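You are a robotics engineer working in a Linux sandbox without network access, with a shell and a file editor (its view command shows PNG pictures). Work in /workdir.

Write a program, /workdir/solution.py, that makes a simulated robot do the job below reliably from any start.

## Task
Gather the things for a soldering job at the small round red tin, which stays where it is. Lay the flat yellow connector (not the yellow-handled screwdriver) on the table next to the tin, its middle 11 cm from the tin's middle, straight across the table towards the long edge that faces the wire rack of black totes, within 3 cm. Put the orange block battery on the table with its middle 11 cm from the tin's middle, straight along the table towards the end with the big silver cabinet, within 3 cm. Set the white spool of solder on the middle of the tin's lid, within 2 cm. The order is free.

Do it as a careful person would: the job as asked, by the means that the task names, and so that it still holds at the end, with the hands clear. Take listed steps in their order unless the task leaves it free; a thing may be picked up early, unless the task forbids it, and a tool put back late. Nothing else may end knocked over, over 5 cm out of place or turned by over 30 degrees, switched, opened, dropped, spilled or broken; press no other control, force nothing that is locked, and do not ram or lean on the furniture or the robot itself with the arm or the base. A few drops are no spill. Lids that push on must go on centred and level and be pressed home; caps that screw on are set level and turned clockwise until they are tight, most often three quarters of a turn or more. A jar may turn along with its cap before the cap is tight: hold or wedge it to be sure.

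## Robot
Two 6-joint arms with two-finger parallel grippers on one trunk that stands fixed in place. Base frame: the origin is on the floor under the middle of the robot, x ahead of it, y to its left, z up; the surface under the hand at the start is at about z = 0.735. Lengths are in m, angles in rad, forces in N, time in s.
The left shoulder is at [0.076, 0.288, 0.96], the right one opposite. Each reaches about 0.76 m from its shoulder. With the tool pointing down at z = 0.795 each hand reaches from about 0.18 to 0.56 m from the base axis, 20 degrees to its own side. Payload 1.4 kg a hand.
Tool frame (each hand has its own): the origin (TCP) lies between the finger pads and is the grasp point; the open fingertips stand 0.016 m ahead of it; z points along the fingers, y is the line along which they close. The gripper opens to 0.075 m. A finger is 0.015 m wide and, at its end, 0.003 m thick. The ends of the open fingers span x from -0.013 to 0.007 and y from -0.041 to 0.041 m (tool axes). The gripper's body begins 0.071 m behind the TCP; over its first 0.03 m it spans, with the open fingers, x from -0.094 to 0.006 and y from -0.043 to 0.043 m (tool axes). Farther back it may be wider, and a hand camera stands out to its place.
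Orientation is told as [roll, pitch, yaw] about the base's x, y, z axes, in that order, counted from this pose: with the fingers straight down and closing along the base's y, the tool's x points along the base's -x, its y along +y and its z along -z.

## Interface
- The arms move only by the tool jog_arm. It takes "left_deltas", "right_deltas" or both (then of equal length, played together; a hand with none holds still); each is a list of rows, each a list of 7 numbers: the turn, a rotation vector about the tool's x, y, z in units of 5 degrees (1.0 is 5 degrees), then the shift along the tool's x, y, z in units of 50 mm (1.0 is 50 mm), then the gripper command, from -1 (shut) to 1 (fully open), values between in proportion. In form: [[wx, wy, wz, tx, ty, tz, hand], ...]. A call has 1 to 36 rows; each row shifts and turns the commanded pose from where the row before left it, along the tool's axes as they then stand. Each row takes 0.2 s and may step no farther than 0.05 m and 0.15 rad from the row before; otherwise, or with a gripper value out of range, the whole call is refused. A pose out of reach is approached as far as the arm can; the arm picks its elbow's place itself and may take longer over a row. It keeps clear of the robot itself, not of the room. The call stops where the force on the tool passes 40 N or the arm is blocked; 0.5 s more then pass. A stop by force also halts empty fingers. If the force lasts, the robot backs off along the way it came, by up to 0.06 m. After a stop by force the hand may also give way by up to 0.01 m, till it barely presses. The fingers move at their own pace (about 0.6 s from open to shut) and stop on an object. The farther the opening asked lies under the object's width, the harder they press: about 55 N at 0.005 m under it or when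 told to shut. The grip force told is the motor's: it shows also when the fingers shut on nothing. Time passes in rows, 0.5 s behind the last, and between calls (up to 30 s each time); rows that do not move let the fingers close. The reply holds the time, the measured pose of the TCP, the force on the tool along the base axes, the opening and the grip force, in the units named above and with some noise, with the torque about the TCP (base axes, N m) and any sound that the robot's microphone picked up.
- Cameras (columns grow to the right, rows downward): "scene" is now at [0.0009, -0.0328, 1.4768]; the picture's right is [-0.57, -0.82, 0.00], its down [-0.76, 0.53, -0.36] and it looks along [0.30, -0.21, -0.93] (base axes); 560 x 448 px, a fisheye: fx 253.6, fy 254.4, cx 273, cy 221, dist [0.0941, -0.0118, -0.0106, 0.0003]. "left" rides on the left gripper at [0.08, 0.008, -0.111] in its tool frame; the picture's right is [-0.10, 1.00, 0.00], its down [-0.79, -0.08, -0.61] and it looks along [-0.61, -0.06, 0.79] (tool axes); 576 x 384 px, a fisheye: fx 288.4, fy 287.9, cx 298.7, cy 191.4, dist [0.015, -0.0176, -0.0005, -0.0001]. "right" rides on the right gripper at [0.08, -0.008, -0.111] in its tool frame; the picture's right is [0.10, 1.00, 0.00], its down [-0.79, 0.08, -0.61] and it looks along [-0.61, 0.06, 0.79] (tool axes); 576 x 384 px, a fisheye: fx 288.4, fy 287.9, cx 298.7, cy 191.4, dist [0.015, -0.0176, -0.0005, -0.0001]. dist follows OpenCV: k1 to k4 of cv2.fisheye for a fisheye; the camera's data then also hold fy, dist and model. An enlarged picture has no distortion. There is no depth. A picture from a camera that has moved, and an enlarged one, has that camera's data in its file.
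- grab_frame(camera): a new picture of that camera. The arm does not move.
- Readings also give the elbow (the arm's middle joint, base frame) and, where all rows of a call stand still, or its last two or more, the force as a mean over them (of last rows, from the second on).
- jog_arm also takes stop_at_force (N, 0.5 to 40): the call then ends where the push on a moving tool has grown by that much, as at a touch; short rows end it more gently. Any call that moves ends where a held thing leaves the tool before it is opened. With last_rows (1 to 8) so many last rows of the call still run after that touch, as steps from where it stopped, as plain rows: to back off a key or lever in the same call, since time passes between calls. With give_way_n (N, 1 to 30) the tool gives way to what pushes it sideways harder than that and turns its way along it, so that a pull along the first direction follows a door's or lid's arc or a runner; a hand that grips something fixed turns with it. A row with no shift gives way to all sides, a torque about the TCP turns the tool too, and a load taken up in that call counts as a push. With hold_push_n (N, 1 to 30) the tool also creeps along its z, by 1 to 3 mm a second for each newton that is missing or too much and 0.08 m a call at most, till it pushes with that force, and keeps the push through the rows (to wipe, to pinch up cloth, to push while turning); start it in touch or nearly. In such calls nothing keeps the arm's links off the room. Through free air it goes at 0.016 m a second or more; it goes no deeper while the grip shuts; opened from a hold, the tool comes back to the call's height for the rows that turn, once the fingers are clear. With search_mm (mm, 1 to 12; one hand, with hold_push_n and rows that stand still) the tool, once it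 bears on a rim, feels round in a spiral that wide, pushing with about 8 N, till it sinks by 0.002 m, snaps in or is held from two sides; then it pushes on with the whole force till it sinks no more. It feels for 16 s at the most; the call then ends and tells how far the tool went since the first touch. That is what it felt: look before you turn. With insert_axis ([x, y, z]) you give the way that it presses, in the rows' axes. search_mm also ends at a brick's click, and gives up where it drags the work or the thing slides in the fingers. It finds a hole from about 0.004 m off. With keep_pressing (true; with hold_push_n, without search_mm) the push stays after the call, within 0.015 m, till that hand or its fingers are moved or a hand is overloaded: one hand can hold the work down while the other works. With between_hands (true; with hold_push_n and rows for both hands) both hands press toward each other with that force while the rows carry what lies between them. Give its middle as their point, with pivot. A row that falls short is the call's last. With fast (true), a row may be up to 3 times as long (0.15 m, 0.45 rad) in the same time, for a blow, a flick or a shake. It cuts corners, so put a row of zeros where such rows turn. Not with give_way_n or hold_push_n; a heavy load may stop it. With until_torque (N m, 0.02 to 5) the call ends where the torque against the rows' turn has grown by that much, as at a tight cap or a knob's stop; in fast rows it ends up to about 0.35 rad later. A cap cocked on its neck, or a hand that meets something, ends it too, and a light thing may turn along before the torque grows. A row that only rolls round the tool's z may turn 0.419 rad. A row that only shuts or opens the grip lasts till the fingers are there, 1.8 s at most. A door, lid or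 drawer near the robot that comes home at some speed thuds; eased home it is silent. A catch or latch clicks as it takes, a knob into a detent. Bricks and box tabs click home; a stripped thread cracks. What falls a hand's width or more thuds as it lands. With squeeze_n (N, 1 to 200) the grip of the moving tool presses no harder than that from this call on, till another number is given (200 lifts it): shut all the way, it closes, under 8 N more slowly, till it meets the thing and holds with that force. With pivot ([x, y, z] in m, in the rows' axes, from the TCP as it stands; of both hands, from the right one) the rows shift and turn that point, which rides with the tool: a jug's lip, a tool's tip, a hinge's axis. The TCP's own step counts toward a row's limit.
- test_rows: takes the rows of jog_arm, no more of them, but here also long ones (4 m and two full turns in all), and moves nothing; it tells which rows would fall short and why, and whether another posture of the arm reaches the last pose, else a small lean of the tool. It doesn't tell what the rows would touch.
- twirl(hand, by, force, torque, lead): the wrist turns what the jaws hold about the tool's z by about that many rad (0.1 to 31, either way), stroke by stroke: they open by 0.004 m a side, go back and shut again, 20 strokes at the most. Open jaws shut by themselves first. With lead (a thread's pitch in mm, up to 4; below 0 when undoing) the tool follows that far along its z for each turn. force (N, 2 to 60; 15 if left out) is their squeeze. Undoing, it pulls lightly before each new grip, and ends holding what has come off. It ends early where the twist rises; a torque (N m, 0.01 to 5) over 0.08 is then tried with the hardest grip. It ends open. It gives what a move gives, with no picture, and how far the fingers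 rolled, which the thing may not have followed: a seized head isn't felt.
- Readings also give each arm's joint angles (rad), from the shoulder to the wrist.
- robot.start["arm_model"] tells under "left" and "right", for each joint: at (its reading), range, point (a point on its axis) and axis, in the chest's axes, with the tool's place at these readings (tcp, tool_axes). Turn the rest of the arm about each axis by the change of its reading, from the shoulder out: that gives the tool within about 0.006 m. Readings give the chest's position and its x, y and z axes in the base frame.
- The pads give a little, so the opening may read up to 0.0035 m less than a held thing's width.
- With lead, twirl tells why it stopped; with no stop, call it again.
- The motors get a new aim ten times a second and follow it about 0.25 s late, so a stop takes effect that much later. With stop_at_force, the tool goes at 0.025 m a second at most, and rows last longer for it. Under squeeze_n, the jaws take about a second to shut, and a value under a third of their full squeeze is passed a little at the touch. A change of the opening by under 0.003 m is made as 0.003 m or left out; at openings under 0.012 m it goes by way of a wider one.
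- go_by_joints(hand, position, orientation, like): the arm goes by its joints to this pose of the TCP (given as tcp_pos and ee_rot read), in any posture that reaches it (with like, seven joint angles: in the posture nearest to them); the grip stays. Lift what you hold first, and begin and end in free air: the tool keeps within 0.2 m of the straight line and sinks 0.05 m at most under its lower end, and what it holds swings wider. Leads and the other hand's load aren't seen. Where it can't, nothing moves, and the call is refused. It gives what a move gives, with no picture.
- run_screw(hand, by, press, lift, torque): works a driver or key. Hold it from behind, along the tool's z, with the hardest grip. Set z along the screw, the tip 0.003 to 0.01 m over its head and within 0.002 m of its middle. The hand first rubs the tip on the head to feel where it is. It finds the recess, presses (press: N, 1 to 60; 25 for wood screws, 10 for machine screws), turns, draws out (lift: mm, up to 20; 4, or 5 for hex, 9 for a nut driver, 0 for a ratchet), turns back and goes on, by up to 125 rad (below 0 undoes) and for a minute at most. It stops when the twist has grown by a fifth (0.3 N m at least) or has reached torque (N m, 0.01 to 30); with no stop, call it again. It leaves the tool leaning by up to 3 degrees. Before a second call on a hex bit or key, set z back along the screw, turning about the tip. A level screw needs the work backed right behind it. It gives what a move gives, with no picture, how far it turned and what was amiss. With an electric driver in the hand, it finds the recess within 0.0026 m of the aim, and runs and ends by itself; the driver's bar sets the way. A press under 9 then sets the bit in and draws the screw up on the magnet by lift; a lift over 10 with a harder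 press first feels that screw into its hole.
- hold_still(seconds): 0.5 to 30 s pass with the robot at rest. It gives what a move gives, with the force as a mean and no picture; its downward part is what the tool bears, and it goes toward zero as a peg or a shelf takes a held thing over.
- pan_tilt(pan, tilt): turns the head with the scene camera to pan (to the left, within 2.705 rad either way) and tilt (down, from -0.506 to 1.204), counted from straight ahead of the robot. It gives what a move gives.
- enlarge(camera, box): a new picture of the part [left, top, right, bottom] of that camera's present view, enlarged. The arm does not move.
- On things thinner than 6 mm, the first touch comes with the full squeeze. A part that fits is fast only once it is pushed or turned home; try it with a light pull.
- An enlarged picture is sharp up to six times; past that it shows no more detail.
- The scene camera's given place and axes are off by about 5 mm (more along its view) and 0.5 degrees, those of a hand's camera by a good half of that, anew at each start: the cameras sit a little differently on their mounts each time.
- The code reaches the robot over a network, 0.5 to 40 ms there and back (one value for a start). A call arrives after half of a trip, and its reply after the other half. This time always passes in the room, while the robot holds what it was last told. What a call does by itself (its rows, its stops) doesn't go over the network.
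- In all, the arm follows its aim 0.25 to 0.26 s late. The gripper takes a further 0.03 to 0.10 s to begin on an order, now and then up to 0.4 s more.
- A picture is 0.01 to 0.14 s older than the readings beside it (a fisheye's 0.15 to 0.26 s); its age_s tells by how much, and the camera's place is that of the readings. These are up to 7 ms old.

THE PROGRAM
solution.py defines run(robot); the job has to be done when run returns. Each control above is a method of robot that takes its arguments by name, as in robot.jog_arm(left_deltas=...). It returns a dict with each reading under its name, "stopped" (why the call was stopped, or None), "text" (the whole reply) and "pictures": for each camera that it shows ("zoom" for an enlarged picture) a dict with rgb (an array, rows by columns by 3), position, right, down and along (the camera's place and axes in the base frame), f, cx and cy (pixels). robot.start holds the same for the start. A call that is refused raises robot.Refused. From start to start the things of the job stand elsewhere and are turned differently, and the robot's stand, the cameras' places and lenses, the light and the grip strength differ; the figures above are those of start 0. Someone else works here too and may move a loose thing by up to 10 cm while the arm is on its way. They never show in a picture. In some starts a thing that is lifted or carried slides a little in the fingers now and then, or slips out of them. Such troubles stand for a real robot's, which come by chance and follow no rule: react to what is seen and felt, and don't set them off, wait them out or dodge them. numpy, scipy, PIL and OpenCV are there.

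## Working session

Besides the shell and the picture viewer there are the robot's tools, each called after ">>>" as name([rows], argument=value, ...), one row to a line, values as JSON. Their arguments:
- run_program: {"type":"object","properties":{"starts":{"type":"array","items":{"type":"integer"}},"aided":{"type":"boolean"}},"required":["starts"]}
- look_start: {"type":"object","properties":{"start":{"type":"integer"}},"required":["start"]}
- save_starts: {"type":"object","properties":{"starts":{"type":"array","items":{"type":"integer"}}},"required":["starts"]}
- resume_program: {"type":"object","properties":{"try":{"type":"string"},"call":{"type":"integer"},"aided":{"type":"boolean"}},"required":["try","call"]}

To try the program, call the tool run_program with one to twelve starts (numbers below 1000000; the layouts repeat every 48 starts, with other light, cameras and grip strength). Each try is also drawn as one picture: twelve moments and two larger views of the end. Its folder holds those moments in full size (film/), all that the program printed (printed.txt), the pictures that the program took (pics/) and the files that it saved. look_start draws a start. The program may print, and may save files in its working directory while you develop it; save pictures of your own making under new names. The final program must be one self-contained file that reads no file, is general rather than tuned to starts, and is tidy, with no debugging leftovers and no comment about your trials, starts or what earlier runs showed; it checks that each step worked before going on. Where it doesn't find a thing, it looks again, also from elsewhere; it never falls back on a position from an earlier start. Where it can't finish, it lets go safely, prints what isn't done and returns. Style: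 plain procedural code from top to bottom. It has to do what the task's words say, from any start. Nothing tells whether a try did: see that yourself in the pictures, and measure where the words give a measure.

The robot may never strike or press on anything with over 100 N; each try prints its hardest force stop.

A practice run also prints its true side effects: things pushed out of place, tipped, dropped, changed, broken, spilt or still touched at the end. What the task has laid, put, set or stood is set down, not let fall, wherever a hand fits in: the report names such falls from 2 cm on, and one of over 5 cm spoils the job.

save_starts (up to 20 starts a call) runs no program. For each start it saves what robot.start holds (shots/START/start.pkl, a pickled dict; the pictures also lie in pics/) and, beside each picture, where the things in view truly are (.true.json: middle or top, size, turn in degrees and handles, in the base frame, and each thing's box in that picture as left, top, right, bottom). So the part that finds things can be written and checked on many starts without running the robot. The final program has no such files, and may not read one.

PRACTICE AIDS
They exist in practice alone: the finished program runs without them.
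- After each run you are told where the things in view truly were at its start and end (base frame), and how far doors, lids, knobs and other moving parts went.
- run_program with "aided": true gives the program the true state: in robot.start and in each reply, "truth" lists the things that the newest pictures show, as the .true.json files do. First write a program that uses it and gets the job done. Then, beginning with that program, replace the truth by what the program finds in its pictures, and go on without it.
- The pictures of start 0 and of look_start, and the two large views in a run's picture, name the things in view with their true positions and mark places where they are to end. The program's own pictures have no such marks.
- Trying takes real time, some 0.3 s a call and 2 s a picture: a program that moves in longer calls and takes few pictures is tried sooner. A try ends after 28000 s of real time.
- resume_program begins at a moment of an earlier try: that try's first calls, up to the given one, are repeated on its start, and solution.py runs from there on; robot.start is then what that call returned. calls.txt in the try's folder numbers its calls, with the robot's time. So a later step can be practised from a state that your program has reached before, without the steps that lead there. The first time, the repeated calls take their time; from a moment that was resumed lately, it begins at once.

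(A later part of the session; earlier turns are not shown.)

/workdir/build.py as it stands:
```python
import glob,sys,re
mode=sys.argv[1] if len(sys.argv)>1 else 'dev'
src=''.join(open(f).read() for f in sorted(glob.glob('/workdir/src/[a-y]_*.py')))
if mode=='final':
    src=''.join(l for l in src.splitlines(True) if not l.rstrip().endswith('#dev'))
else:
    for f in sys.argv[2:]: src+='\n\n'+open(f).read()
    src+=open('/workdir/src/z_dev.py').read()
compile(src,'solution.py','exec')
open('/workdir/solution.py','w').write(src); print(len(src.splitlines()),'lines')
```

View /workdir/pics/a.jpg

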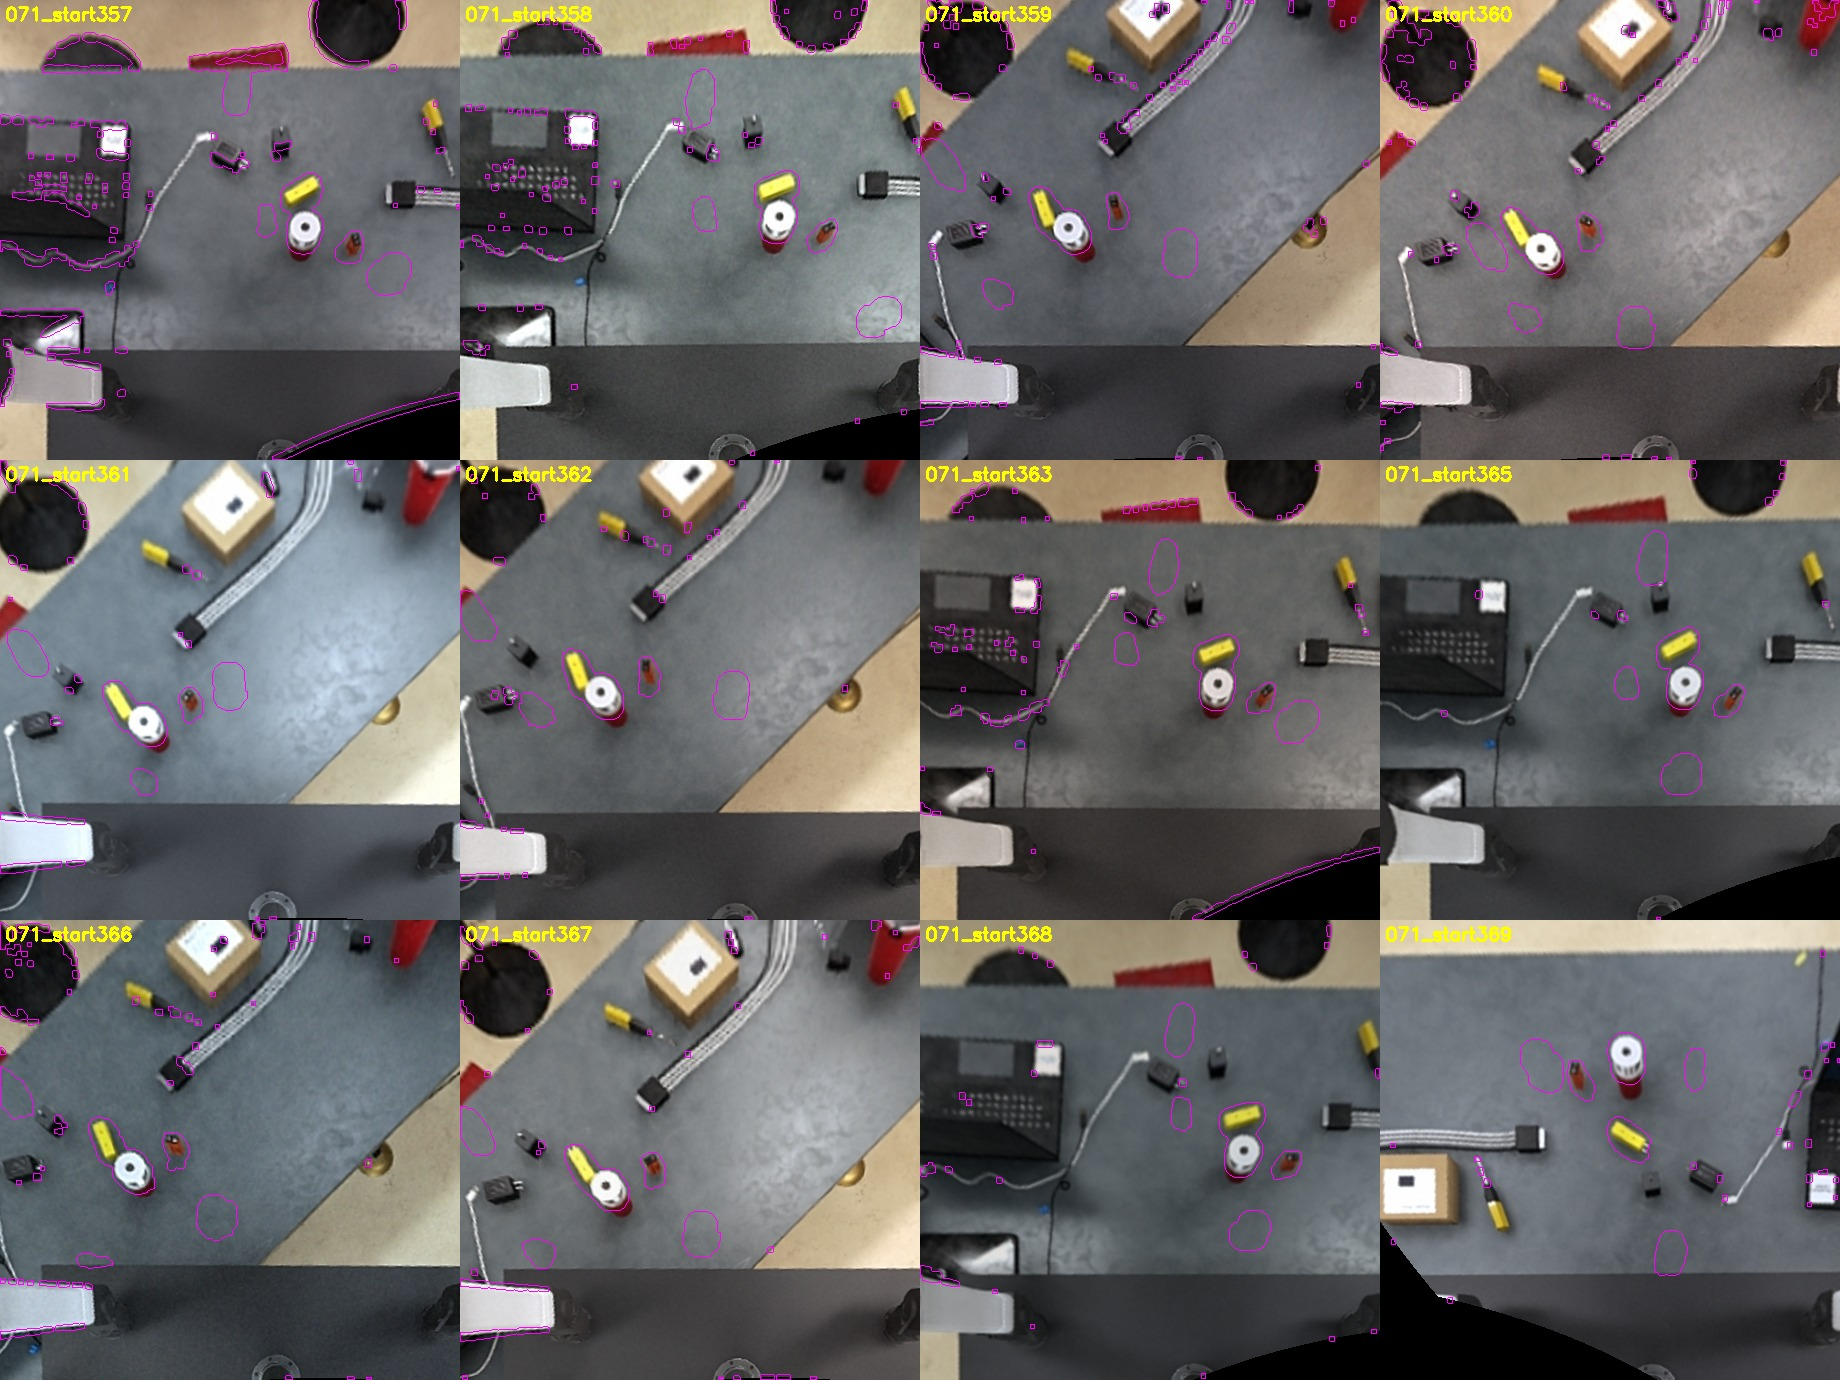

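```bash
cd /workdir && cat chk.py && python build.py final && python unused.py && wc -l solution.py && sed -n 1,420p solution.py
```

```text
# first and last head picture of a try from the same pose, and what changed between them
import sys,glob,os,json,cv2,numpy as np
def num(f): return int(os.path.basename(f).split('_')[0])
tiles=[]
for run in sorted(sum([glob.glob(f'runs/{a}*') for a in sys.argv[1:]],[])):
    F=sorted(glob.glob(run+'/pics/*_scene.png'),key=num)
    if len(F)<3: continue
    C=[json.load(open(f[:-4]+'.json')) for f in F]
    same=[i for i,c in enumerate(C) if np.abs(np.array(c['along'])-C[-1]['along']).max()<0.004 and i>1]
    a,b=cv2.imread(F[same[0]]),cv2.imread(F[-1])
    import dev; G=dev.load(); ims=[]
    for im,c in((a,C[same[0]]),(b,C[-1])):
        c={k:(np.array(v) if isinstance(v,list) else v) for k,v in c.items()}; c['rgb']=im
        ims.append(G['top_view']([c],np.array([0.45,0.1,.735]),-np.pi/2,0.0022,460)['rgb'].astype(np.float32))
    ims[1]*=ims[0].mean()/ims[1].mean()
    A,B=[cv2.GaussianBlur(i,(0,0),1.2) for i in ims]
    d=np.abs(np.log(A+25)-np.log(B+25)).max(-1)>0.16
    o=ims[1].clip(0,255).astype(np.uint8)
    cv2.drawContours(o,cv2.findContours(cv2.dilate(d.astype(np.uint8),np.ones((5,5))),cv2.RETR_EXTERNAL,cv2.CHAIN_APPROX_NONE)[0],-1,(255,0,255),1)
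    cv2.putText(o,run[5:],(5,20),0,.6,(0,255,255),2); tiles.append(o)
o=np.zeros((460*((len(tiles)+3)//4),460*4,3),np.uint8)
for k,im in enumerate(tiles): o[k//4*460:k//4*460+460,k%4*460:k%4*460+460]=im
cv2.imwrite('pics/a.jpg',o,[1,92])
1684 lines
unused ['run']
undefined set()
long []
[]
1684 solution.py
"""Gather a connector, a battery and a spool of solder at the red tin.

The head camera finds the things, the table's edge, the rack and the height of
the clutter. Each thing is then moved by the grip that keeps the most room
round the hand; the hand's camera corrects the arm's readings on the way, and
the head camera checks the result. Lengths are in m and angles in rad.
"""
from contextlib import suppress
from itertools import product
from types import SimpleNamespace

import cv2
import numpy as np
from scipy import ndimage, signal
from scipy.spatial.transform import Rotation

TABLE = 0.735
BESIDE_TIN = 0.11
TOLERANCE = {"connector": 0.03, "battery": 0.03, "spool": 0.02}
UP = np.array([0.0, 0.0, 1.0])
DEGREE = np.pi / 180


# ---------------------------------------------------------------- geometry

def turned(axis, angle):
    """Rotation matrices about a base axis, for one angle or an array of them."""
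    angle = np.asarray(angle, float)
    vectors = angle.reshape(-1, 1) * np.eye(3)["xyz".index(axis)]
    return Rotation.from_rotvec(vectors).as_matrix().reshape(angle.shape + (3, 3))


def transposed(axes):
    return np.swapaxes(axes, -1, -2)


def matrix(vector):
    return Rotation.from_rotvec(vector).as_matrix()


def vector(rotation):
    return Rotation.from_matrix(rotation).as_rotvec()


def level(angle):
    """Level unit vectors at these bearings."""
    return np.stack([np.cos(angle), np.sin(angle), 0 * np.asarray(angle)], -1)


def bearing_of(way):
    return np.arctan2(way[..., 1], way[..., 0])


def length(way):
    return np.linalg.norm(way, axis=-1)


def apart(a, b):
    """Level distance between points."""
    return length((a - b)[..., :2])


def carried(pose, points):
    """Points given in the frame of a pose, or of several, in the base frame."""
    position, axes = pose
    return position[..., None, :] + points @ transposed(axes)


def corners(size):
    return np.array(list(product((-0.5, 0.5), repeat=3))) * np.asarray(size)


def ring(radius, height):
    return radius * level(np.arange(32) * np.pi / 16) + height * UP


def block(size, rounding, height=0.0):
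    """Points on a box with rounded edges."""
    ways = np.array(list(product((0, 1), repeat=3))[1:], float)
    ways /= np.linalg.norm(ways, axis=1, keepdims=True)
    eighth = np.array(size) / 2 - rounding + rounding * ways
    return (corners(2)[:, None] * eighth).reshape(-1, 3) + height * UP


def picked(pose, index):
    return pose[0][index], pose[1][index]


def box_distance(points, middle, axes, size):
    beyond = np.abs((points - middle) @ axes) - np.asarray(size) / 2
    return length(np.maximum(beyond, 0)) + np.minimum(beyond.max(-1), 0)


# -------------------------------------------------------------- the things

SIZE = {"spool": np.array([0.058, 0.058, 0.031]),
        "tin": np.array([0.054, 0.054, 0.059]),
        "battery": np.array([0.026, 0.017, 0.048]),
        "connector": np.array([0.074, 0.026, 0.022])}
ROUND = ("tin", "spool")

# Convex parts whose rims bound the colour of each thing in a picture.
PARTS = {"tin": [np.r_[ring(0.025, -0.0295), ring(0.025, 0.02)],
                 np.r_[ring(0.0267, 0.018), ring(0.0267, 0.0285), ring(0.026, 0.0295)]],
         "spool": [np.r_[ring(0.029, 0.0155), ring(0.029, 0.0135)],
                   np.r_[ring(0.029, -0.0155), ring(0.029, -0.0135)],
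                   ring(0.009, 0.0155)],
         "battery": [block((0.0254, 0.0167, 0.0455), 0.0016, -0.00125),
                     block((0.0254, 0.0167, 0.002), 0.001, 0.0205)],
         "connector": [block(SIZE["connector"], 0.0045)]}

# The ways each thing can rest; the first is the proper one.
RESTS = {"tin": [np.eye(3)],
         "spool": [np.eye(3), turned("y", np.pi / 2)],
         "battery": [np.eye(3), turned("y", np.pi / 2), turned("y", np.pi / 2) @ turned("z", np.pi / 2)],
         "connector": [np.eye(3)]}


def new_thing(kind, middle, axes):
    return SimpleNamespace(kind=kind, middle=np.array(middle, float), axes=axes)


def extent(thing, way):
    """The thing's size along a direction."""
    own = np.abs(np.einsum("...i,...ij->...j", way, thing.axes))
    if thing.kind in ROUND:
        return SIZE[thing.kind][0] * length(own[..., :2]) + SIZE[thing.kind][2] * own[..., 2]
    return own @ SIZE[thing.kind]


def upright(thing):
    return abs(thing.axes[2, 2]) > 0.9


def surface(thing):
    return np.concatenate(PARTS[thing.kind]) @ thing.axes.T + thing.middle


def thing_distance(points, thing):
    if thing.kind not in ROUND:
        return box_distance(points, thing.middle, thing.axes, SIZE[thing.kind])
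    own = (points - thing.middle) @ thing.axes
    flat = np.stack([np.hypot(own[..., 0], own[..., 1]), 0 * own[..., 1], own[..., 2]], -1)
    return box_distance(flat, 0, np.eye(3), SIZE[thing.kind])


# ------------------------------------------------------------------ the arms

SIDE = {"left": 1.0, "right": -1.0}
SHOULDER = {hand: np.array([0.06, 0.3 * side, 0.96]) for hand, side in SIDE.items()}
SHOULDER_OFFSET, UPPER_ARM, WRIST_LINK = 0.02, 0.264, 0.074
FOREARM, FOREARM_BEND = np.hypot(0.245, 0.06), np.arctan2(0.06, 0.245)
WRIST_TO_TCP = np.array([0.044, 0.0, 0.1663])
FINGERS_DOWN = np.diag([-1.0, 1.0, -1.0])
PARKED = np.array([0.0, -0.05, 0.0, 1.3, 0.0, np.pi / 2, 0.0])
INWARD, SWING_AHEAD = 0.4, 0.29
LOWEST = np.array([-2.583, -1.536, -np.inf, 0.035, -1.536, 0.035, -2.059])
HIGHEST = np.array([3.019, 2.059, np.inf, 3.054, 1.536, 3.107, 2.059])
WIDEST = 0.075

# The plate that carries the arms, and the shoulders on it: middle and size.
PLATE = (np.array([0.045, 0.0, 0.825]), np.array([0.24, 0.866, 0.07]))
BODY = [PLATE] + [(place - 0.025 * UP, np.array([0.1, 0.1, 0.14])) for place in SHOULDER.values()]
PLATE_FRONT = PLATE[0][0] + PLATE[1][0] / 2


def joints_for(hand, position, axes):
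    """Joint angles for TCP poses, and how much reach each leaves to spare."""
    side = SIDE[hand]
    across, along = axes[..., 0], axes[..., 2]
    wrist = position - axes @ WRIST_TO_TCP - SHOULDER[hand]
    bearing = bearing_of(wrist)
    outward = level(bearing)
    pitch = np.arctan2(-along[..., 2], (along * outward).sum(-1))
    swing = np.arcsin(np.clip((along * np.cross(UP, outward)).sum(-1), -1, 1))
    out = np.hypot(wrist[..., 0], wrist[..., 1]) - SHOULDER_OFFSET - WRIST_LINK * np.cos(pitch)
    up = wrist[..., 2] + WRIST_LINK * np.sin(pitch)
    span = np.hypot(out, up)
    elbow = np.arccos(np.clip((span ** 2 - UPPER_ARM ** 2 - FOREARM ** 2) / (2 * UPPER_ARM * FOREARM), -1, 1))
    lean = np.arctan2(out, up) - np.arctan2(FOREARM * np.sin(elbow), UPPER_ARM + FOREARM * np.cos(elbow))
    unrolled = -np.sin(pitch)[..., None] * outward - np.cos(pitch)[..., None] * UP
    roll = np.arctan2((np.cross(unrolled, across) * along).sum(-1), (unrolled * across).sum(-1))
    wrist_pitch = pitch - lean - elbow - FOREARM_BEND + np.pi / 2
    joints = np.stack([-side * bearing, lean, 0 * lean, elbow + FOREARM_BEND,
                       wrist_pitch, np.pi / 2 + side * swing, -side * roll], -1)
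    return joints, UPPER_ARM + FOREARM - span


def pose_for(hand, joints):
    """TCP poses for joint angles, and points along the arm from the shoulder to the wrist."""
    side = SIDE[hand]
    outward = level(-side * joints[..., 0])

    def dipped(angle):
        return np.cos(angle)[..., None] * outward - np.sin(angle)[..., None] * UP

    forearm_pitch = joints[..., 1] + joints[..., 3] - np.pi / 2
    pitch = forearm_pitch + joints[..., 4]
    shoulder = SHOULDER[hand] + SHOULDER_OFFSET * outward
    elbow = shoulder + UPPER_ARM * dipped(joints[..., 1] - np.pi / 2)
    forearm_end = elbow + FOREARM * dipped(forearm_pitch - FOREARM_BEND)
    wrist = forearm_end + WRIST_LINK * dipped(pitch)
    swing, roll = side * (joints[..., 5:6] - np.pi / 2), -side * joints[..., 6:7]
    along = np.cos(swing) * dipped(pitch) + np.sin(swing) * np.cross(UP, outward)
    unrolled = dipped(pitch + np.pi / 2)
    across = np.cos(roll) * unrolled + np.sin(roll) * np.cross(along, unrolled)
    axes = np.stack([across, np.cross(along, across), along], -1)
    links = [shoulder + part * (elbow - shoulder) for part in (0.4, 0.7, 1.0)]
    links += [elbow + part * (forearm_end - elbow) for part in (0.25, 0.5, 0.75, 1.0)]
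    links += [wrist, wrist - 0.05 * unrolled]
    return wrist + axes @ WRIST_TO_TCP, axes, np.stack(links, -2)


def tool_axes(heading, tilt, bank=0.0):
    """Fingers tilted from straight down toward a heading, their closing line banked."""
    return turned("z", heading) @ turned("x", bank) @ turned("y", -np.asarray(tilt)) @ FINGERS_DOWN


def within_reach(hand, position, axes, reserve=0.0):
    """The poses, drawn in toward the shoulder where the elbow would have to straighten."""
    for _ in range(4):
        joints, spare = joints_for(hand, position, axes)
        position = position + np.minimum(spare - 0.002 - reserve, 0)[..., None] * level(-SIDE[hand] * joints[..., 0])
    return position, axes


def risen(hand, position, axes, rise):
    """The poses raised. Near the plate they also move ahead, and they keep the elbow from snapping through."""
    clear = position[..., :1] - PLATE_FRONT
    ahead = np.minimum(0.065 - clear, rise - (clear - 0.01).clip(0, 0.025)).clip(0)
    return within_reach(hand, position + rise * UP + ahead * level(0.0), axes, reserve=0.12 * np.squeeze(rise))


def in_range(joints):
    return np.clip(joints, LOWEST + 0.03, HIGHEST - 0.03)


def joint_path(hand, *stations):
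    """TCP poses along straight lines between sets of joint angles, closer together where each line ends."""
    stations, legs = in_range(stations), []
    for start, end in zip(stations, stations[1:]):
        parts = np.sin(np.linspace(0, np.pi / 2, int(np.abs(end - start).max() / 0.045) + 2)[1:, None])
        legs.append(start + parts * (end - start))
    return pose_for(hand, np.concatenate(legs))[:2]


def straight_path(hand, start, end, pace):
    """TCP poses on the straight way to an end, spaced by the pace, and closer where a joint has far to turn."""
    twist = vector(start[1].T @ end[1])
    parts = np.linspace(0, 1, 201)[:, None]
    way = start[0] + parts * (end[0] - start[0]), start[1] @ matrix(parts * twist)
    turning = np.abs(np.diff(joints_for(hand, *way)[0], axis=0)).max(1)
    effort = np.maximum(max(length(end[0] - start[0]), length(twist) / 3, 1e-6) / 200, turning / 5).cumsum()
    marks = np.linspace(0, effort[-1], int(effort[-1] / pace) + 2)[1:]
    return picked(way, 1 + np.searchsorted(effort, marks).clip(0, 199))


def finger_points(opening, side):
    """Points on one finger, in the tool frame. It is a wedge, with a slanted back."""
    # At the tip and at the root: z, the x of the back, and the thickness.
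    tip, root = np.array([(0.016, -0.007, 0.003), (-0.066, -0.094, 0.031)])
    sections = tip + np.linspace(0, 1, 11)[:, None] ** 1.2 * (root - tip)
    shut = np.array([[x, side * y, z] for z, back, thick in sections
                     for x in (0.005, back / 2, back) for y in (0.0, thick)])
    return shut + np.multiply.outer(opening, [0, side / 2, 0])[..., None, :]


def both_fingers(opening):
    return np.concatenate([finger_points(opening, side) for side in (1, -1)], -2)


def hand_points(hand):
    """Points on the gripper's body and on its camera, in the tool frame."""
    lens = np.array([0.08, 0.008 * SIDE[hand], -0.111])
    look = turned("y", -0.657)
    cube = np.array(list(product((-0.012, 0, 0.012), (-0.013, 0, 0.013), (-0.027, -0.003)))) @ look.T + lens
    stalk = [[x, lens[1] * x / lens[0] + y, -0.114] for x in (0.015, 0.035, 0.055, 0.07) for y in (-0.005, 0.005)]
    rack = list(product([0.007], np.linspace(-0.04, 0.04, 9), [-0.058]))
    rail = list(product(np.linspace(-0.094, 0.006, 6), np.linspace(-0.045, 0.045, 5), [-0.071]))
    behind = list(product((-0.094, -0.044, 0.006), (-0.045, 0, 0.045), [-0.1]))
    return np.r_[cube, stalk, rack, rail, behind]


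# ------------------------------------------------------------------ pictures

def to_pixels(camera, points):
    offset = np.asarray(points, float) - camera["position"]
    x, y, z = offset @ camera["right"], offset @ camera["down"], offset @ camera["along"]
    if camera.get("model") == "fisheye":
        radius = np.hypot(x, y) + 1e-12
        angle = np.minimum(np.arctan2(radius, z), 1.5)
        scale = angle * np.polyval([*camera["dist"][::-1], 1], angle ** 2) / radius
    else:
        scale = 1 / np.maximum(z, 1e-3)
    return np.stack([camera["cx"] + camera["f"] * x * scale,
                     camera["cy"] + camera.get("fy", camera["f"]) * y * scale], -1)


def to_rays(camera, pixels):
    pixels = np.asarray(pixels, float)
    x = (pixels[..., 0] - camera["cx"]) / camera["f"]
    y = (pixels[..., 1] - camera["cy"]) / camera.get("fy", camera["f"])
    z = np.ones_like(x)
    if camera.get("model") == "fisheye":
        radius = angle = np.hypot(x, y) + 1e-12
        for _ in range(10):
            angle = radius / np.polyval([*camera["dist"][::-1], 1], angle ** 2)
        x, y, z = x * np.sin(angle) / radius, y * np.sin(angle) / radius, np.cos(angle)
    rays = np.stack([x, y, z], -1) @ np.array([camera["right"], camera["down"], camera["along"]])
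    return rays / np.linalg.norm(rays, axis=-1, keepdims=True)


def at_height(eye, rays, height):
    """Where rays from the eye come down to a height."""
    return eye + rays * (height - eye[2]) / np.minimum(rays[..., 2:], -1e-3)


def in_view(camera, points, border=2):
    pixels = to_pixels(camera, points)
    ahead = (points - camera["position"]) @ camera["along"]
    inside = (pixels >= border) & (pixels < np.array(camera["rgb"].shape[1::-1]) - border - 1)
    return inside.all(-1) & (ahead > 0.5 * length(points - camera["position"]))


def pixel_rays(camera):
    return to_rays(camera, np.stack(np.indices(camera["rgb"].shape[:2])[::-1], -1))


def moved_camera(camera, shift, turn, pivot):
    """The camera turned about a pivot and shifted."""
    axes = {name: turn @ camera[name] for name in ("right", "down", "along")}
    return {**camera, **axes, "position": pivot + shift + turn @ (camera["position"] - pivot)}


def top_view(views, middle, bearing, pixel, count):
    """What a camera in the place of these views would show of the table, looking straight down.

    Later views cover earlier ones. The picture's right lies along the bearing.
    """
    eye, right, down = views[0]["position"], level(bearing), level(bearing - np.pi / 2)
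    top = {"position": eye, "right": right, "down": down, "along": -UP, "f": (eye[2] - TABLE) / pixel,
           "cx": count / 2 - (middle - eye) @ right / pixel, "cy": count / 2 - (middle - eye) @ down / pixel,
           "rgb": np.zeros((count, count, 3), np.uint8), "seen": np.zeros((count, count), bool)}
    top["spots"] = at_height(eye, pixel_rays(top), TABLE)
    for view in views:
        inside = in_view(view, top["spots"])
        pixels = to_pixels(view, top["spots"]).astype(np.float32)
        top["rgb"][inside] = cv2.remap(view["rgb"], pixels, None, cv2.INTER_CUBIC)[inside]
        top["seen"] |= inside
    return top


def grown(mask, pixels):
    """The mask grown by so many pixels, or shrunk if they are negative."""
    if pixels < 0:
        return ~grown(~mask, -pixels)
    return cv2.distanceTransform((~mask).astype(np.uint8), cv2.DIST_L2, 5) <= pixels


def share(mask, region):
    """The part of a region that a mask covers."""
    return (mask & region).sum() / max(region.sum(), 1)


def silhouette(camera, parts):
    """Mask of the pixels of an undistorted picture that these convex parts cover."""
    mask = np.zeros(camera["rgb"].shape[:2], np.uint8)
    for points in parts:
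        ahead = points[(points - camera["position"]) @ camera["along"] > 0.01]
        if len(ahead) > 2:
            cv2.fillConvexPoly(mask, cv2.convexHull(to_pixels(camera, ahead).round().astype(np.int32)), 1)
    return mask > 0


def shape_of(thing):
    return [part @ thing.axes.T + thing.middle for part in PARTS[thing.kind]]


def hue_strength_value(rgb):
    hsv = cv2.cvtColor(cv2.GaussianBlur(rgb.astype(np.float32) / 255, (0, 0), 0.7), cv2.COLOR_RGB2HSV)
    return (hsv[..., 0] + 180) % 360 - 180, hsv[..., 1], hsv[..., 2]


def colour_masks(rgb, kind):
    """Masks of the thing's colour. Glare and shade call for several levels."""
    hue, strength, value = hue_strength_value(rgb)
    if kind == "tin":
        red = (hue > -16) & (hue < 6.5) & (strength > 0.38) & (value > 0.1)
        return [red, red | (hue > -16) & (hue < 9) & (strength > 0.15) & (value > 0.7)]
    if kind == "battery":
        return [(hue >= 6.5) & (hue < 26) & (strength > 0.48) & (value > 0.1)]
    if kind == "connector":
        yellow = (hue > 43) & (hue < 75) & (strength > 0.38)
        lit = yellow & (value > 0.25)
        return [lit, lit | (hue > 52) & (hue < 75) & (strength > 0.1) & (value > 0.75), yellow & (value > 0.1)]
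    grey = strength < 0.22
    white = np.percentile(value * grey, 99.5)
    return [grey & (value > part * white) for part in (0.9, 0.8, 0.7, 0.6, 0.5)]


def with_black_cap(rgb, orange, hidden):
    """Masks of the battery as a whole; from straight above, its cap is all that shows."""
    value = hue_strength_value(rgb)[2]
    darks = [(value < part * np.median(value[~hidden])) & ~hidden for part in (0.4, 0.6) if not hidden.all()]
    return [ndimage.binary_fill_holes(grown(grown(orange | dark, 2), -2)) for dark in darks]


def snapped(camera, mask):
    """The mask grown or shrunk a little, so that it just covers the edge that the picture shows there."""
    if mask.all() or not mask.any():
        return mask
    reach = int(0.03 * camera["f"])
    beyond = (ndimage.distance_transform_edt(~mask) - ndimage.distance_transform_edt(mask)).round()
    steepness = ndimage.gaussian_gradient_magnitude(np.log(camera["rgb"].mean(-1) + 10), 2)
    shifts = np.unique(beyond[np.abs(beyond) < reach])
    return beyond < shifts[np.argmax(ndimage.median(steepness, beyond, shifts))] + 4


def patches(mask, least):
    """The connected patches of a mask that have at least so many pixels, as masks."""
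```

```bash
cd /workdir && sed -n 420,830p solution.py
```

```text
    """The connected patches of a mask that have at least so many pixels, as masks."""
    count, labels, stats, _ = cv2.connectedComponentsWithStats(mask.astype(np.uint8))
    return [labels == i for i in range(1, count) if stats[i, cv2.CC_STAT_AREA] >= least]


def middle_pixel(patch):
    return np.argwhere(patch).mean(0)[::-1]


def rim_pixels(rgb, patch, holes, hidden):
    """Points on the edge round a patch, without those where a shadow or something else cuts it off."""
    rims = cv2.findContours(patch.astype(np.uint8), cv2.RETR_LIST if holes else cv2.RETR_EXTERNAL,
                            cv2.CHAIN_APPROX_NONE)[0]
    pixels = np.concatenate(rims)[:, 0]
    inner = ((pixels > 3) & (pixels < np.array(patch.shape[::-1]) - 4)).all(1)
    pixels = pixels[inner & ~grown(hidden, 2)[pixels[:, 1], pixels[:, 0]]]
    pixels = pixels[::max(1, len(pixels) // 100)]
    soft = cv2.GaussianBlur(patch.astype(np.float32), (0, 0), 1.5)
    inward = np.stack([cv2.Sobel(soft, -1, 1, 0), cv2.Sobel(soft, -1, 0, 1)], -1)[pixels[:, 1], pixels[:, 0]]
    inward /= np.linalg.norm(inward, axis=1, keepdims=True) + 1e-9
    steps = np.linspace(-3, 3, 13)
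    crossing = pixels[:, None] + steps[:, None] * inward[:, None]
    colours = np.array([ndimage.map_coordinates(plane, crossing.T[::-1], float, order=1)
                        for plane in rgb.transpose(2, 0, 1)])
    change = (np.diff(colours, axis=1) ** 2).sum(0) ** 2 + 1e-9
    pixels = pixels + ((steps[1:] - 0.25) @ change / change.sum(0))[:, None] * inward
    contrast = length((colours[:, -1] - colours[:, 0]).T)
    return pixels[contrast > 8]


def outlines(camera, kind, near, within, hidden):
    """Patches of the thing's colour and of about its size near a place, with their rims as rays."""
    distance = np.linalg.norm(near - camera["position"])
    pixel = distance * ((near - camera["position"]) @ camera["along"] / distance) ** 1.5 / camera["f"]
    size = np.sort(SIZE[kind])
    found, masks = [], [("colour", mask) for mask in colour_masks(camera["rgb"], kind)]
    if kind == "battery":
        masks += [("whole", mask) for mask in with_black_cap(camera["rgb"], masks[0][1], hidden)]
    for shows, mask in masks:
        mask = cv2.morphologyEx(mask.astype(np.uint8), cv2.MORPH_OPEN, np.ones((3, 3), np.uint8))
        for patch in patches(mask, 0.2 * size[0] * size[1] / pixel ** 2):
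            close = length(camera["position"] + distance * to_rays(camera, middle_pixel(patch)) - near) < within
            new = all((patch ^ other.patch).sum() > 0.02 * patch.sum() for other in found)
            if close and new and patch.sum() * pixel ** 2 < 3 * size[1] * size[2]:
                rim = to_rays(camera, rim_pixels(camera["rgb"], patch, kind == "spool", hidden))
                found.append(SimpleNamespace(camera=camera, patch=patch, shows=shows, hidden=hidden, rim=rim))
    return [outline for outline in found if len(outline.rim) > 20]


def edge_outlines(camera, thing, hidden):
    """The sharp edges round where a thing should be, as one outline; they last where a shadow spoils its colour."""
    near = grown(silhouette(camera, shape_of(thing)), 0.08 * camera["f"])
    edges = (cv2.Canny(cv2.GaussianBlur(camera["rgb"], (0, 0), 1.5), 8, 24, L2gradient=True) > 0) & near & ~hidden
    rim = to_rays(camera, np.argwhere(edges)[::6, ::-1])
    return [SimpleNamespace(camera=camera, patch=edges, shows="edges", hidden=hidden, rim=rim)] * (len(rim) > 20)


# --------------------------------------------------- fitting shapes to rims

def rim_gaps(eye, rim, thing):
    """For each outline that the thing shows, how far outside of it each ray passes."""
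    ahead = thing.middle - eye
    distance = np.linalg.norm(ahead)
    across = np.cross(ahead, [0.31, 0.83, 0.46])
    view = np.stack([across, np.cross(ahead, across), ahead], 1)
    view /= np.linalg.norm(view, axis=0)
    seen = rim @ view
    seen = distance * seen[:, :2] / seen[:, 2:]
    gaps = []
    for part in PARTS[thing.kind]:
        points = (part @ thing.axes.T + ahead) @ view
        points = distance * points[:, :2] / np.maximum(points[:, 2:], 1e-3)
        hull = points[cv2.convexHull((1000 * points).astype(np.float32), returnPoints=False)[:, 0]]
        normals = (np.roll(hull, -1, 0) - hull)[:, ::-1] * [1, -1]
        normals /= np.linalg.norm(normals, axis=1, keepdims=True) + 1e-12
        gaps.append((seen @ normals.T - (hull * normals).sum(1)).max(1))
    if thing.kind in ROUND:
        joint, facing = np.minimum(*gaps[:2]), gaps[int(ahead @ thing.axes[:, 2] > 0)]
        gaps = [joint] if thing.kind == "tin" else [joint, facing, gaps[2]]
    return np.array(gaps)


def best_fit(gaps_for, spread, start=None, scales=(0.008, 0.003, 0.001, 0.0005)):
    """The values, expected within their spread of zero, that lay the outlines on the rims.

    gaps_for(values) gives a list of rim_gaps. Rays that fit no outline count less and less.
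    """
    spread = np.array(spread, float)
    values = np.zeros(len(spread)) if start is None else np.array(start, float)
    for scale in np.repeat(scales, 4):
        parts = [np.abs(gaps).argmin(0) for gaps in gaps_for(values)]

        def misses(trial):
            return np.concatenate([gaps[part, np.arange(len(part))] for gaps, part in zip(gaps_for(trial), parts)])

        miss = misses(values)
        slopes = np.array([misses(values + step) - miss for step in 1e-4 * np.eye(len(values))]) / 1e-4
        weighted = slopes * 0.3 * scale ** 2 / (scale ** 2 + 0.5 * miss ** 2) ** 2
        values = values - np.linalg.solve(weighted @ slopes.T + np.diag(spread ** -2),
                                          weighted @ miss + values / spread ** 2)
    return values


def expected_patch(outline, thing):
    """The mask that a thing would give in the place of an outline's patch."""
    camera, parts = outline.camera, shape_of(thing)
    expected = whole = silhouette(camera, parts[:2])
    above = (camera["position"] - thing.middle) @ thing.axes[:, 2]
    if thing.kind == "spool":
        expected = silhouette(camera, [parts[int(above < 0)]]) & ~silhouette(camera, parts[2:])
    elif thing.kind == "battery" and outline.shows == "colour" and above > SIZE["battery"][2] / 2:
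        expected = whole & ~silhouette(camera, parts[1:])
    if outline.shows == "edges":
        return (whole & ~grown(whole, -1)) | (expected & ~grown(expected, -1))
    return expected


def match(outline, thing, strictness=2.0):
    """From 0 to 1: how well a thing explains an outline. The strictness tells how much a missing part counts."""
    covered = share(grown(outline.patch, 3), expected_patch(outline, thing) & ~outline.hidden)
    if outline.shows == "edges":
        return 0.85 * covered ** 2
    fitting = (np.abs(rim_gaps(outline.camera["position"], outline.rim, thing)).min(0) < 0.0012).mean()
    inside = share(grown(silhouette(outline.camera, shape_of(thing)), 2), outline.patch)
    return fitting * inside * covered ** strictness


def likeliest_ray(outline, thing):
    """The ray to the thing's middle if it is moved across the picture to where it best overlaps the patch."""
    weights = np.where(grown(outline.patch, 2), 1, np.where(outline.hidden, 0, -0.5))[::3, ::3]
    overlap = signal.correlate(weights, 1.0 * expected_patch(outline, thing)[::3, ::3], method="fft")
    shift = np.array(np.unravel_index(overlap.argmax(), overlap.shape)) - weights.shape + 1
    return to_rays(outline.camera, to_pixels(outline.camera, thing.middle) + 3 * shift[::-1])


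def shifted(thing, values):
    """The thing slid along the table by two values and turned by the third."""
    return new_thing(thing.kind, thing.middle + [values[0], values[1], 0], turned("z", values[2]) @ thing.axes)


def resting_fit(outline, kind, ground):
    """The thing at rest on a level ground that best explains an outline, and how well it does."""
    eye = outline.camera["position"]
    best = (0.0, None)
    for rest in RESTS[kind]:
        thing = new_thing(kind, np.zeros(3), rest)
        height = ground + extent(thing, UP) / 2
        thing.middle = at_height(eye, to_rays(outline.camera, middle_pixel(outline.patch)), height)
        count = 1 if kind in ROUND and upright(thing) else 4 if upright(thing) else 8
        for angle in np.arange(count) * np.pi / 4:
            first = shifted(thing, [0, 0, angle])
            first.middle = at_height(eye, likeliest_ray(outline, first), height)
            values = best_fit(lambda trial: [rim_gaps(eye, outline.rim, shifted(first, trial))], [0.03, 0.03, 1],
                              scales=(0.004, 0.002, 0.001, 0.0005))
            fitted = shifted(first, values)
            score = match(outline, fitted) - (0 if upright(thing) else 0.12)
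            if score > best[0]:
                best = (score, fitted)
        if best[0] > 0.85:
            break
    return best


# ------------------------------------------------------------ moving the arms
#
# A pose is a position and a matrix of axes. "Read" poses are what the robot
# tells; "true" poses include the error that the hand's camera has shown. That
# is a shift, and a turn about a pivot in the wrist that goes round with the arm.

NO_ERROR = np.zeros(3), np.eye(3)
PIVOT_TO_TCP = 0.21


class Setback(Exception):
    """A step did not work out."""


def new_cell(robot):
    """Everything that is known about the robot and the table."""
    cell = SimpleNamespace(robot=robot, readings=robot.start, things={}, clutter=None, home_pan=0.0,
                           toward_rack=None, failed=[], opening=dict.fromkeys(SIDE, WIDEST),
                           error=dict.fromkeys(SIDE, NO_ERROR), usual_error=dict.fromkeys(SIDE, NO_ERROR))
    cell.command = {hand: read_pose(cell, hand) for hand in SIDE}
    return cell


def read_pose(cell, hand, readings=None):
    readings = readings or cell.readings
    turn = Rotation.from_euler("xyz", readings[hand + "_ee_rot"]).as_matrix()
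    return np.array(readings[hand + "_tcp_pos"], float), turn @ FINGERS_DOWN


def pivot_of(pose):
    return pose[0] - PIVOT_TO_TCP * pose[1][..., 2]


def arm_axes(hand, read_pivot):
    return turned("z", bearing_of(read_pivot - SHOULDER[hand]))


def as_true(cell, hand, pose):
    (shift, turn), arm = cell.error[hand], arm_axes(hand, pivot_of(pose))
    axes = arm @ turn @ transposed(arm) @ pose[1]
    return pivot_of(pose) + shift + PIVOT_TO_TCP * axes[..., 2], axes


def as_read(cell, hand, pose):
    shift, turn = cell.error[hand]
    arm = arm_axes(hand, pivot_of(pose) - shift)
    axes = arm @ turn.T @ transposed(arm) @ pose[1]
    return pivot_of(pose) - shift + PIVOT_TO_TCP * axes[..., 2], axes


def error_between(hand, read, true):
    arm = arm_axes(hand, pivot_of(read))
    return pivot_of(true) - pivot_of(read), arm.T @ true[1] @ read[1].T @ arm


def true_pose(cell, hand):
    return as_true(cell, hand, read_pose(cell, hand))


def joints_at(cell, hand, pose):
    return joints_for(hand, *as_read(cell, hand, pose))[0]


def raised(cell, hand, pose, rise):
    return as_true(cell, hand, risen(hand, *as_read(cell, hand, pose), rise))


def backed(cell, hand, pose, back):
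    """True poses drawn back along the fingers; the farther, the more they are upright and the elbow is bent."""
    axes = matrix(np.cross(UP, pose[1][..., 2]) * back / 0.3) @ pose[1]
    read = as_read(cell, hand, (pose[0] - back * axes[..., 2], axes))
    return as_true(cell, hand, within_reach(hand, *read, reserve=0.1 * back))


def grip_width(cell, hand):
    return cell.readings[hand + "_grip_width"]


def go_to(cell, hand, pose):
    """Go by the joints to a read pose. This also settles where the command stands."""
    orientation = Rotation.from_matrix(pose[1] @ FINGERS_DOWN).as_euler("xyz")
    cell.command[hand] = pose
    with suppress(cell.robot.Refused):
        cell.readings = cell.robot.go_by_joints(hand=hand, position=pose[0].tolist(), orientation=orientation.tolist(),
                                                like=joints_for(hand, *pose)[0].tolist())


def jog(cell, hand, poses, pace, settling=0):
    """Lead the command through read poses, by the pace a row at most, and check that the hand follows."""
    position, axes = cell.command[hand]
    rows, stopped, grip = [], None, 2 * cell.opening[hand] / WIDEST - 1
    for pose in poses:
        for goal, goal_axes in zip(*straight_path(hand, (position, axes), pose, pace)):
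            turn, shift = vector(axes.T @ goal_axes), (goal - position) @ axes
            rows.append(np.r_[turn / (5 * DEGREE), shift / 0.05, grip].tolist())
            position, axes = goal, goal_axes
    rows += [[0, 0, 0, 0, 0, 0, grip]] * settling
    while rows and not stopped:
        cell.readings = cell.robot.jog_arm(**{hand + "_deltas": rows[:36]})
        rows, stopped = rows[36:], cell.readings["stopped"]
    cell.command[hand] = position, axes
    behind = length(position - read_pose(cell, hand)[0])
    if stopped or behind > 0.035:
        go_to(cell, hand, read_pose(cell, hand))
        # Friction alone can make a stretched arm count as blocked just short of its aim.
        if behind > 0.025 or "blocked" not in stopped:
            raise Setback(stopped or f"the {hand} hand did not follow")


def set_opening(cell, hand, opening):
    cell.opening[hand] = float(np.clip(opening, 0, WIDEST))
    jog(cell, hand, [cell.command[hand]], 0.01)


def travel(cell, hand, stations, pace=0.045):
    """Move through free air by way of these sets of joint angles."""
    jog(cell, hand, zip(*joint_path(hand, joints_for(hand, *cell.command[hand])[0], *stations)), pace)


def way_in(cell, hand, pose):
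    """Joint angles from the parked arm to a pose: first round, then down."""
    joints = joints_at(cell, hand, pose)
    return [np.r_[joints[0], PARKED[1:]], joints]


def miss_of(cell, hand, goal):
    position, axes = true_pose(cell, hand)
    return length(goal[0] - position) + 0.06 * length(vector(goal[1] @ axes.T))


def ease(cell, hand, goal, within):
    """Go gently to a true pose, then move each joint's command on by what friction leaves of its way.

    The corrections are small, as large ones set the arm swinging, and they never press the hand down hard.
    """
    for attempt in range(11):
        miss = miss_of(cell, hand, goal)
        if miss < within + 0.0005 * attempt:
            return
        part, lower = (min(0.007 / miss, 1), 0.014) if attempt else (1, 0.005)
        way = joints_at(cell, hand, goal) - joints_for(hand, *read_pose(cell, hand))[0]
        position, axes, _ = pose_for(hand, joints_for(hand, *cell.command[hand])[0] + part * way)
        position[2] = max(position[2], as_read(cell, hand, goal)[0][2] - lower)
        jog(cell, hand, [within_reach(hand, position, axes, reserve=-0.0005)], 0.005, settling=3)
    raise Setback(f"the {hand} hand did not get to its place")


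def lift(cell, hand, rise, pace=0.012):
    """Raise the hand. It tilts where a joint comes to the end of its range."""
    rises = np.linspace(0, rise, int(rise / 0.025) + 2)[1:, None]
    joints = joints_for(hand, *risen(hand, *cell.command[hand], rises))[0]
    jog(cell, hand, zip(*pose_for(hand, in_range(joints))[:2]), pace)


def sink(cell, hand, depth):
    """Go down in short steps till the hand stops following. Tells whether it did within this depth.

    The joints are soft, so a touch shows far sooner in the hand's place than in the force.
    Friction alone can hold the hand for a step or two.
    """
    heights = []
    for _ in range(int(depth / 0.002)):
        position, axes = cell.command[hand]
        jog(cell, hand, [within_reach(hand, position - 0.002 * UP, axes)], 0.004)
        heights.append(read_pose(cell, hand)[0][2])
        under_way = heights[0] - heights[-1] > 0.005 or heights[-1] - position[2] > 0.01
        if under_way and len(heights) > 5 and heights[-6] - heights[-1] < 0.003:
            jog(cell, hand, [(position + 0.005 * UP, axes)], 0.004)
            return True
    return False


def swing_in(cell, hand):
    """Swing the hand level toward the robot's middle and hardly ahead, as tall things may stand round it."""
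    position, axes = cell.command[hand]
    offset = position - SHOULDER[hand]
    angle = -SIDE[hand] * max(SIDE[hand] * bearing_of(offset) + INWARD, 0)
    way = SHOULDER[hand] + turned("z", np.linspace(0, angle, 16)) @ offset
    way[:, 0] = np.minimum(way[:, 0], max(position[0], SWING_AHEAD))
    with suppress(Setback):
        jog(cell, hand, [(place, axes) for place in way], 0.02)


def park(cell, hand):
    """Take the arm up and to its side, out of the head camera's way. Where it is held up, it backs off first."""
    for _ in range(4):
        with suppress(Setback):
            lift(cell, hand, max(1.12 - cell.command[hand][0][2], 0), 0.04)
            travel(cell, hand, [np.r_[joints_for(hand, *cell.command[hand])[0][0], PARKED[1:]], PARKED])
            break
        with suppress(Setback):
            position, axes = cell.command[hand]
            jog(cell, hand, [within_reach(hand, position - 0.03 * axes[:, 2], axes)], 0.01)
    go_to(cell, hand, pose_for(hand, PARKED)[:2])
    cell.error[hand] = NO_ERROR


# ------------------------------------------------------- finding the things

HEAD_TILT = 0.85
STEREO_PAN = 1.2
VOXEL, GRID, TALLEST = 0.005, 260, 0.27


def head_view(cell, pan, tilt=HEAD_TILT):
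    cell.readings = cell.robot.pan_tilt(pan=float(np.clip(pan, -2.7, 2.7)), tilt=tilt)
    return cell.robot.grab_frame(camera="scene")["pictures"]["scene"]


def ridden(camera, pose, other):
    """A hand's camera after the hand has gone from one pose to another."""
    return moved_camera(camera, other[0] - pose[0], other[1] @ pose[1].T, pose[0])


def hand_camera(cell, hand):
    """The hand's camera as it truly stands now, with its picture from the start."""
    return ridden(cell.robot.start["pictures"][hand], read_pose(cell, hand, cell.robot.start), true_pose(cell, hand))


def truly_placed(cell, name, picture):
    return picture if name == "scene" else ridden(picture, read_pose(cell, name), true_pose(cell, name))


def enlarged(cell, name, camera, point, radius):
    """A new picture of what lies within a radius of a point."""
    size = np.array(camera["rgb"].shape[1::-1])
    half = np.clip(camera["f"] * radius / length(point - camera["position"]), 46, 150)
    middle = np.clip(to_pixels(camera, point), half, size - half)
    box = [int(edge) for edge in (*(middle - half), *(middle + half))]
    return truly_placed(cell, name, cell.robot.enlarge(camera=name, box=box)["pictures"]["zoom"])


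def behind_plate(camera):
    (middle, size), steps = PLATE, np.linspace(-0.5, 0.5, 30)
    return silhouette(camera, [middle + size * np.array(list(product(steps, steps, (-0.5, 0.5))))])


def behind_arms(cell, camera):
    parts = [corners(size) + middle for middle, size in BODY[1:]]
    for hand in SIDE:
        pose = true_pose(cell, hand)
        fingers = [carried(pose, finger_points(grip_width(cell, hand), side)) for side in (1, -1)]
        if length(camera["position"] - pose[0]) < 0.16:
            rail = carried(pose, corners([0.1, 0.09, 0.01]) + [-0.044, 0, -0.073])
            parts += fingers + [rail]
        else:
            links = np.r_[[SHOULDER[hand]], pose_for(hand, joints_at(cell, hand, pose))[2]]
            ball = block([0.08] * 3, 0.04)
```

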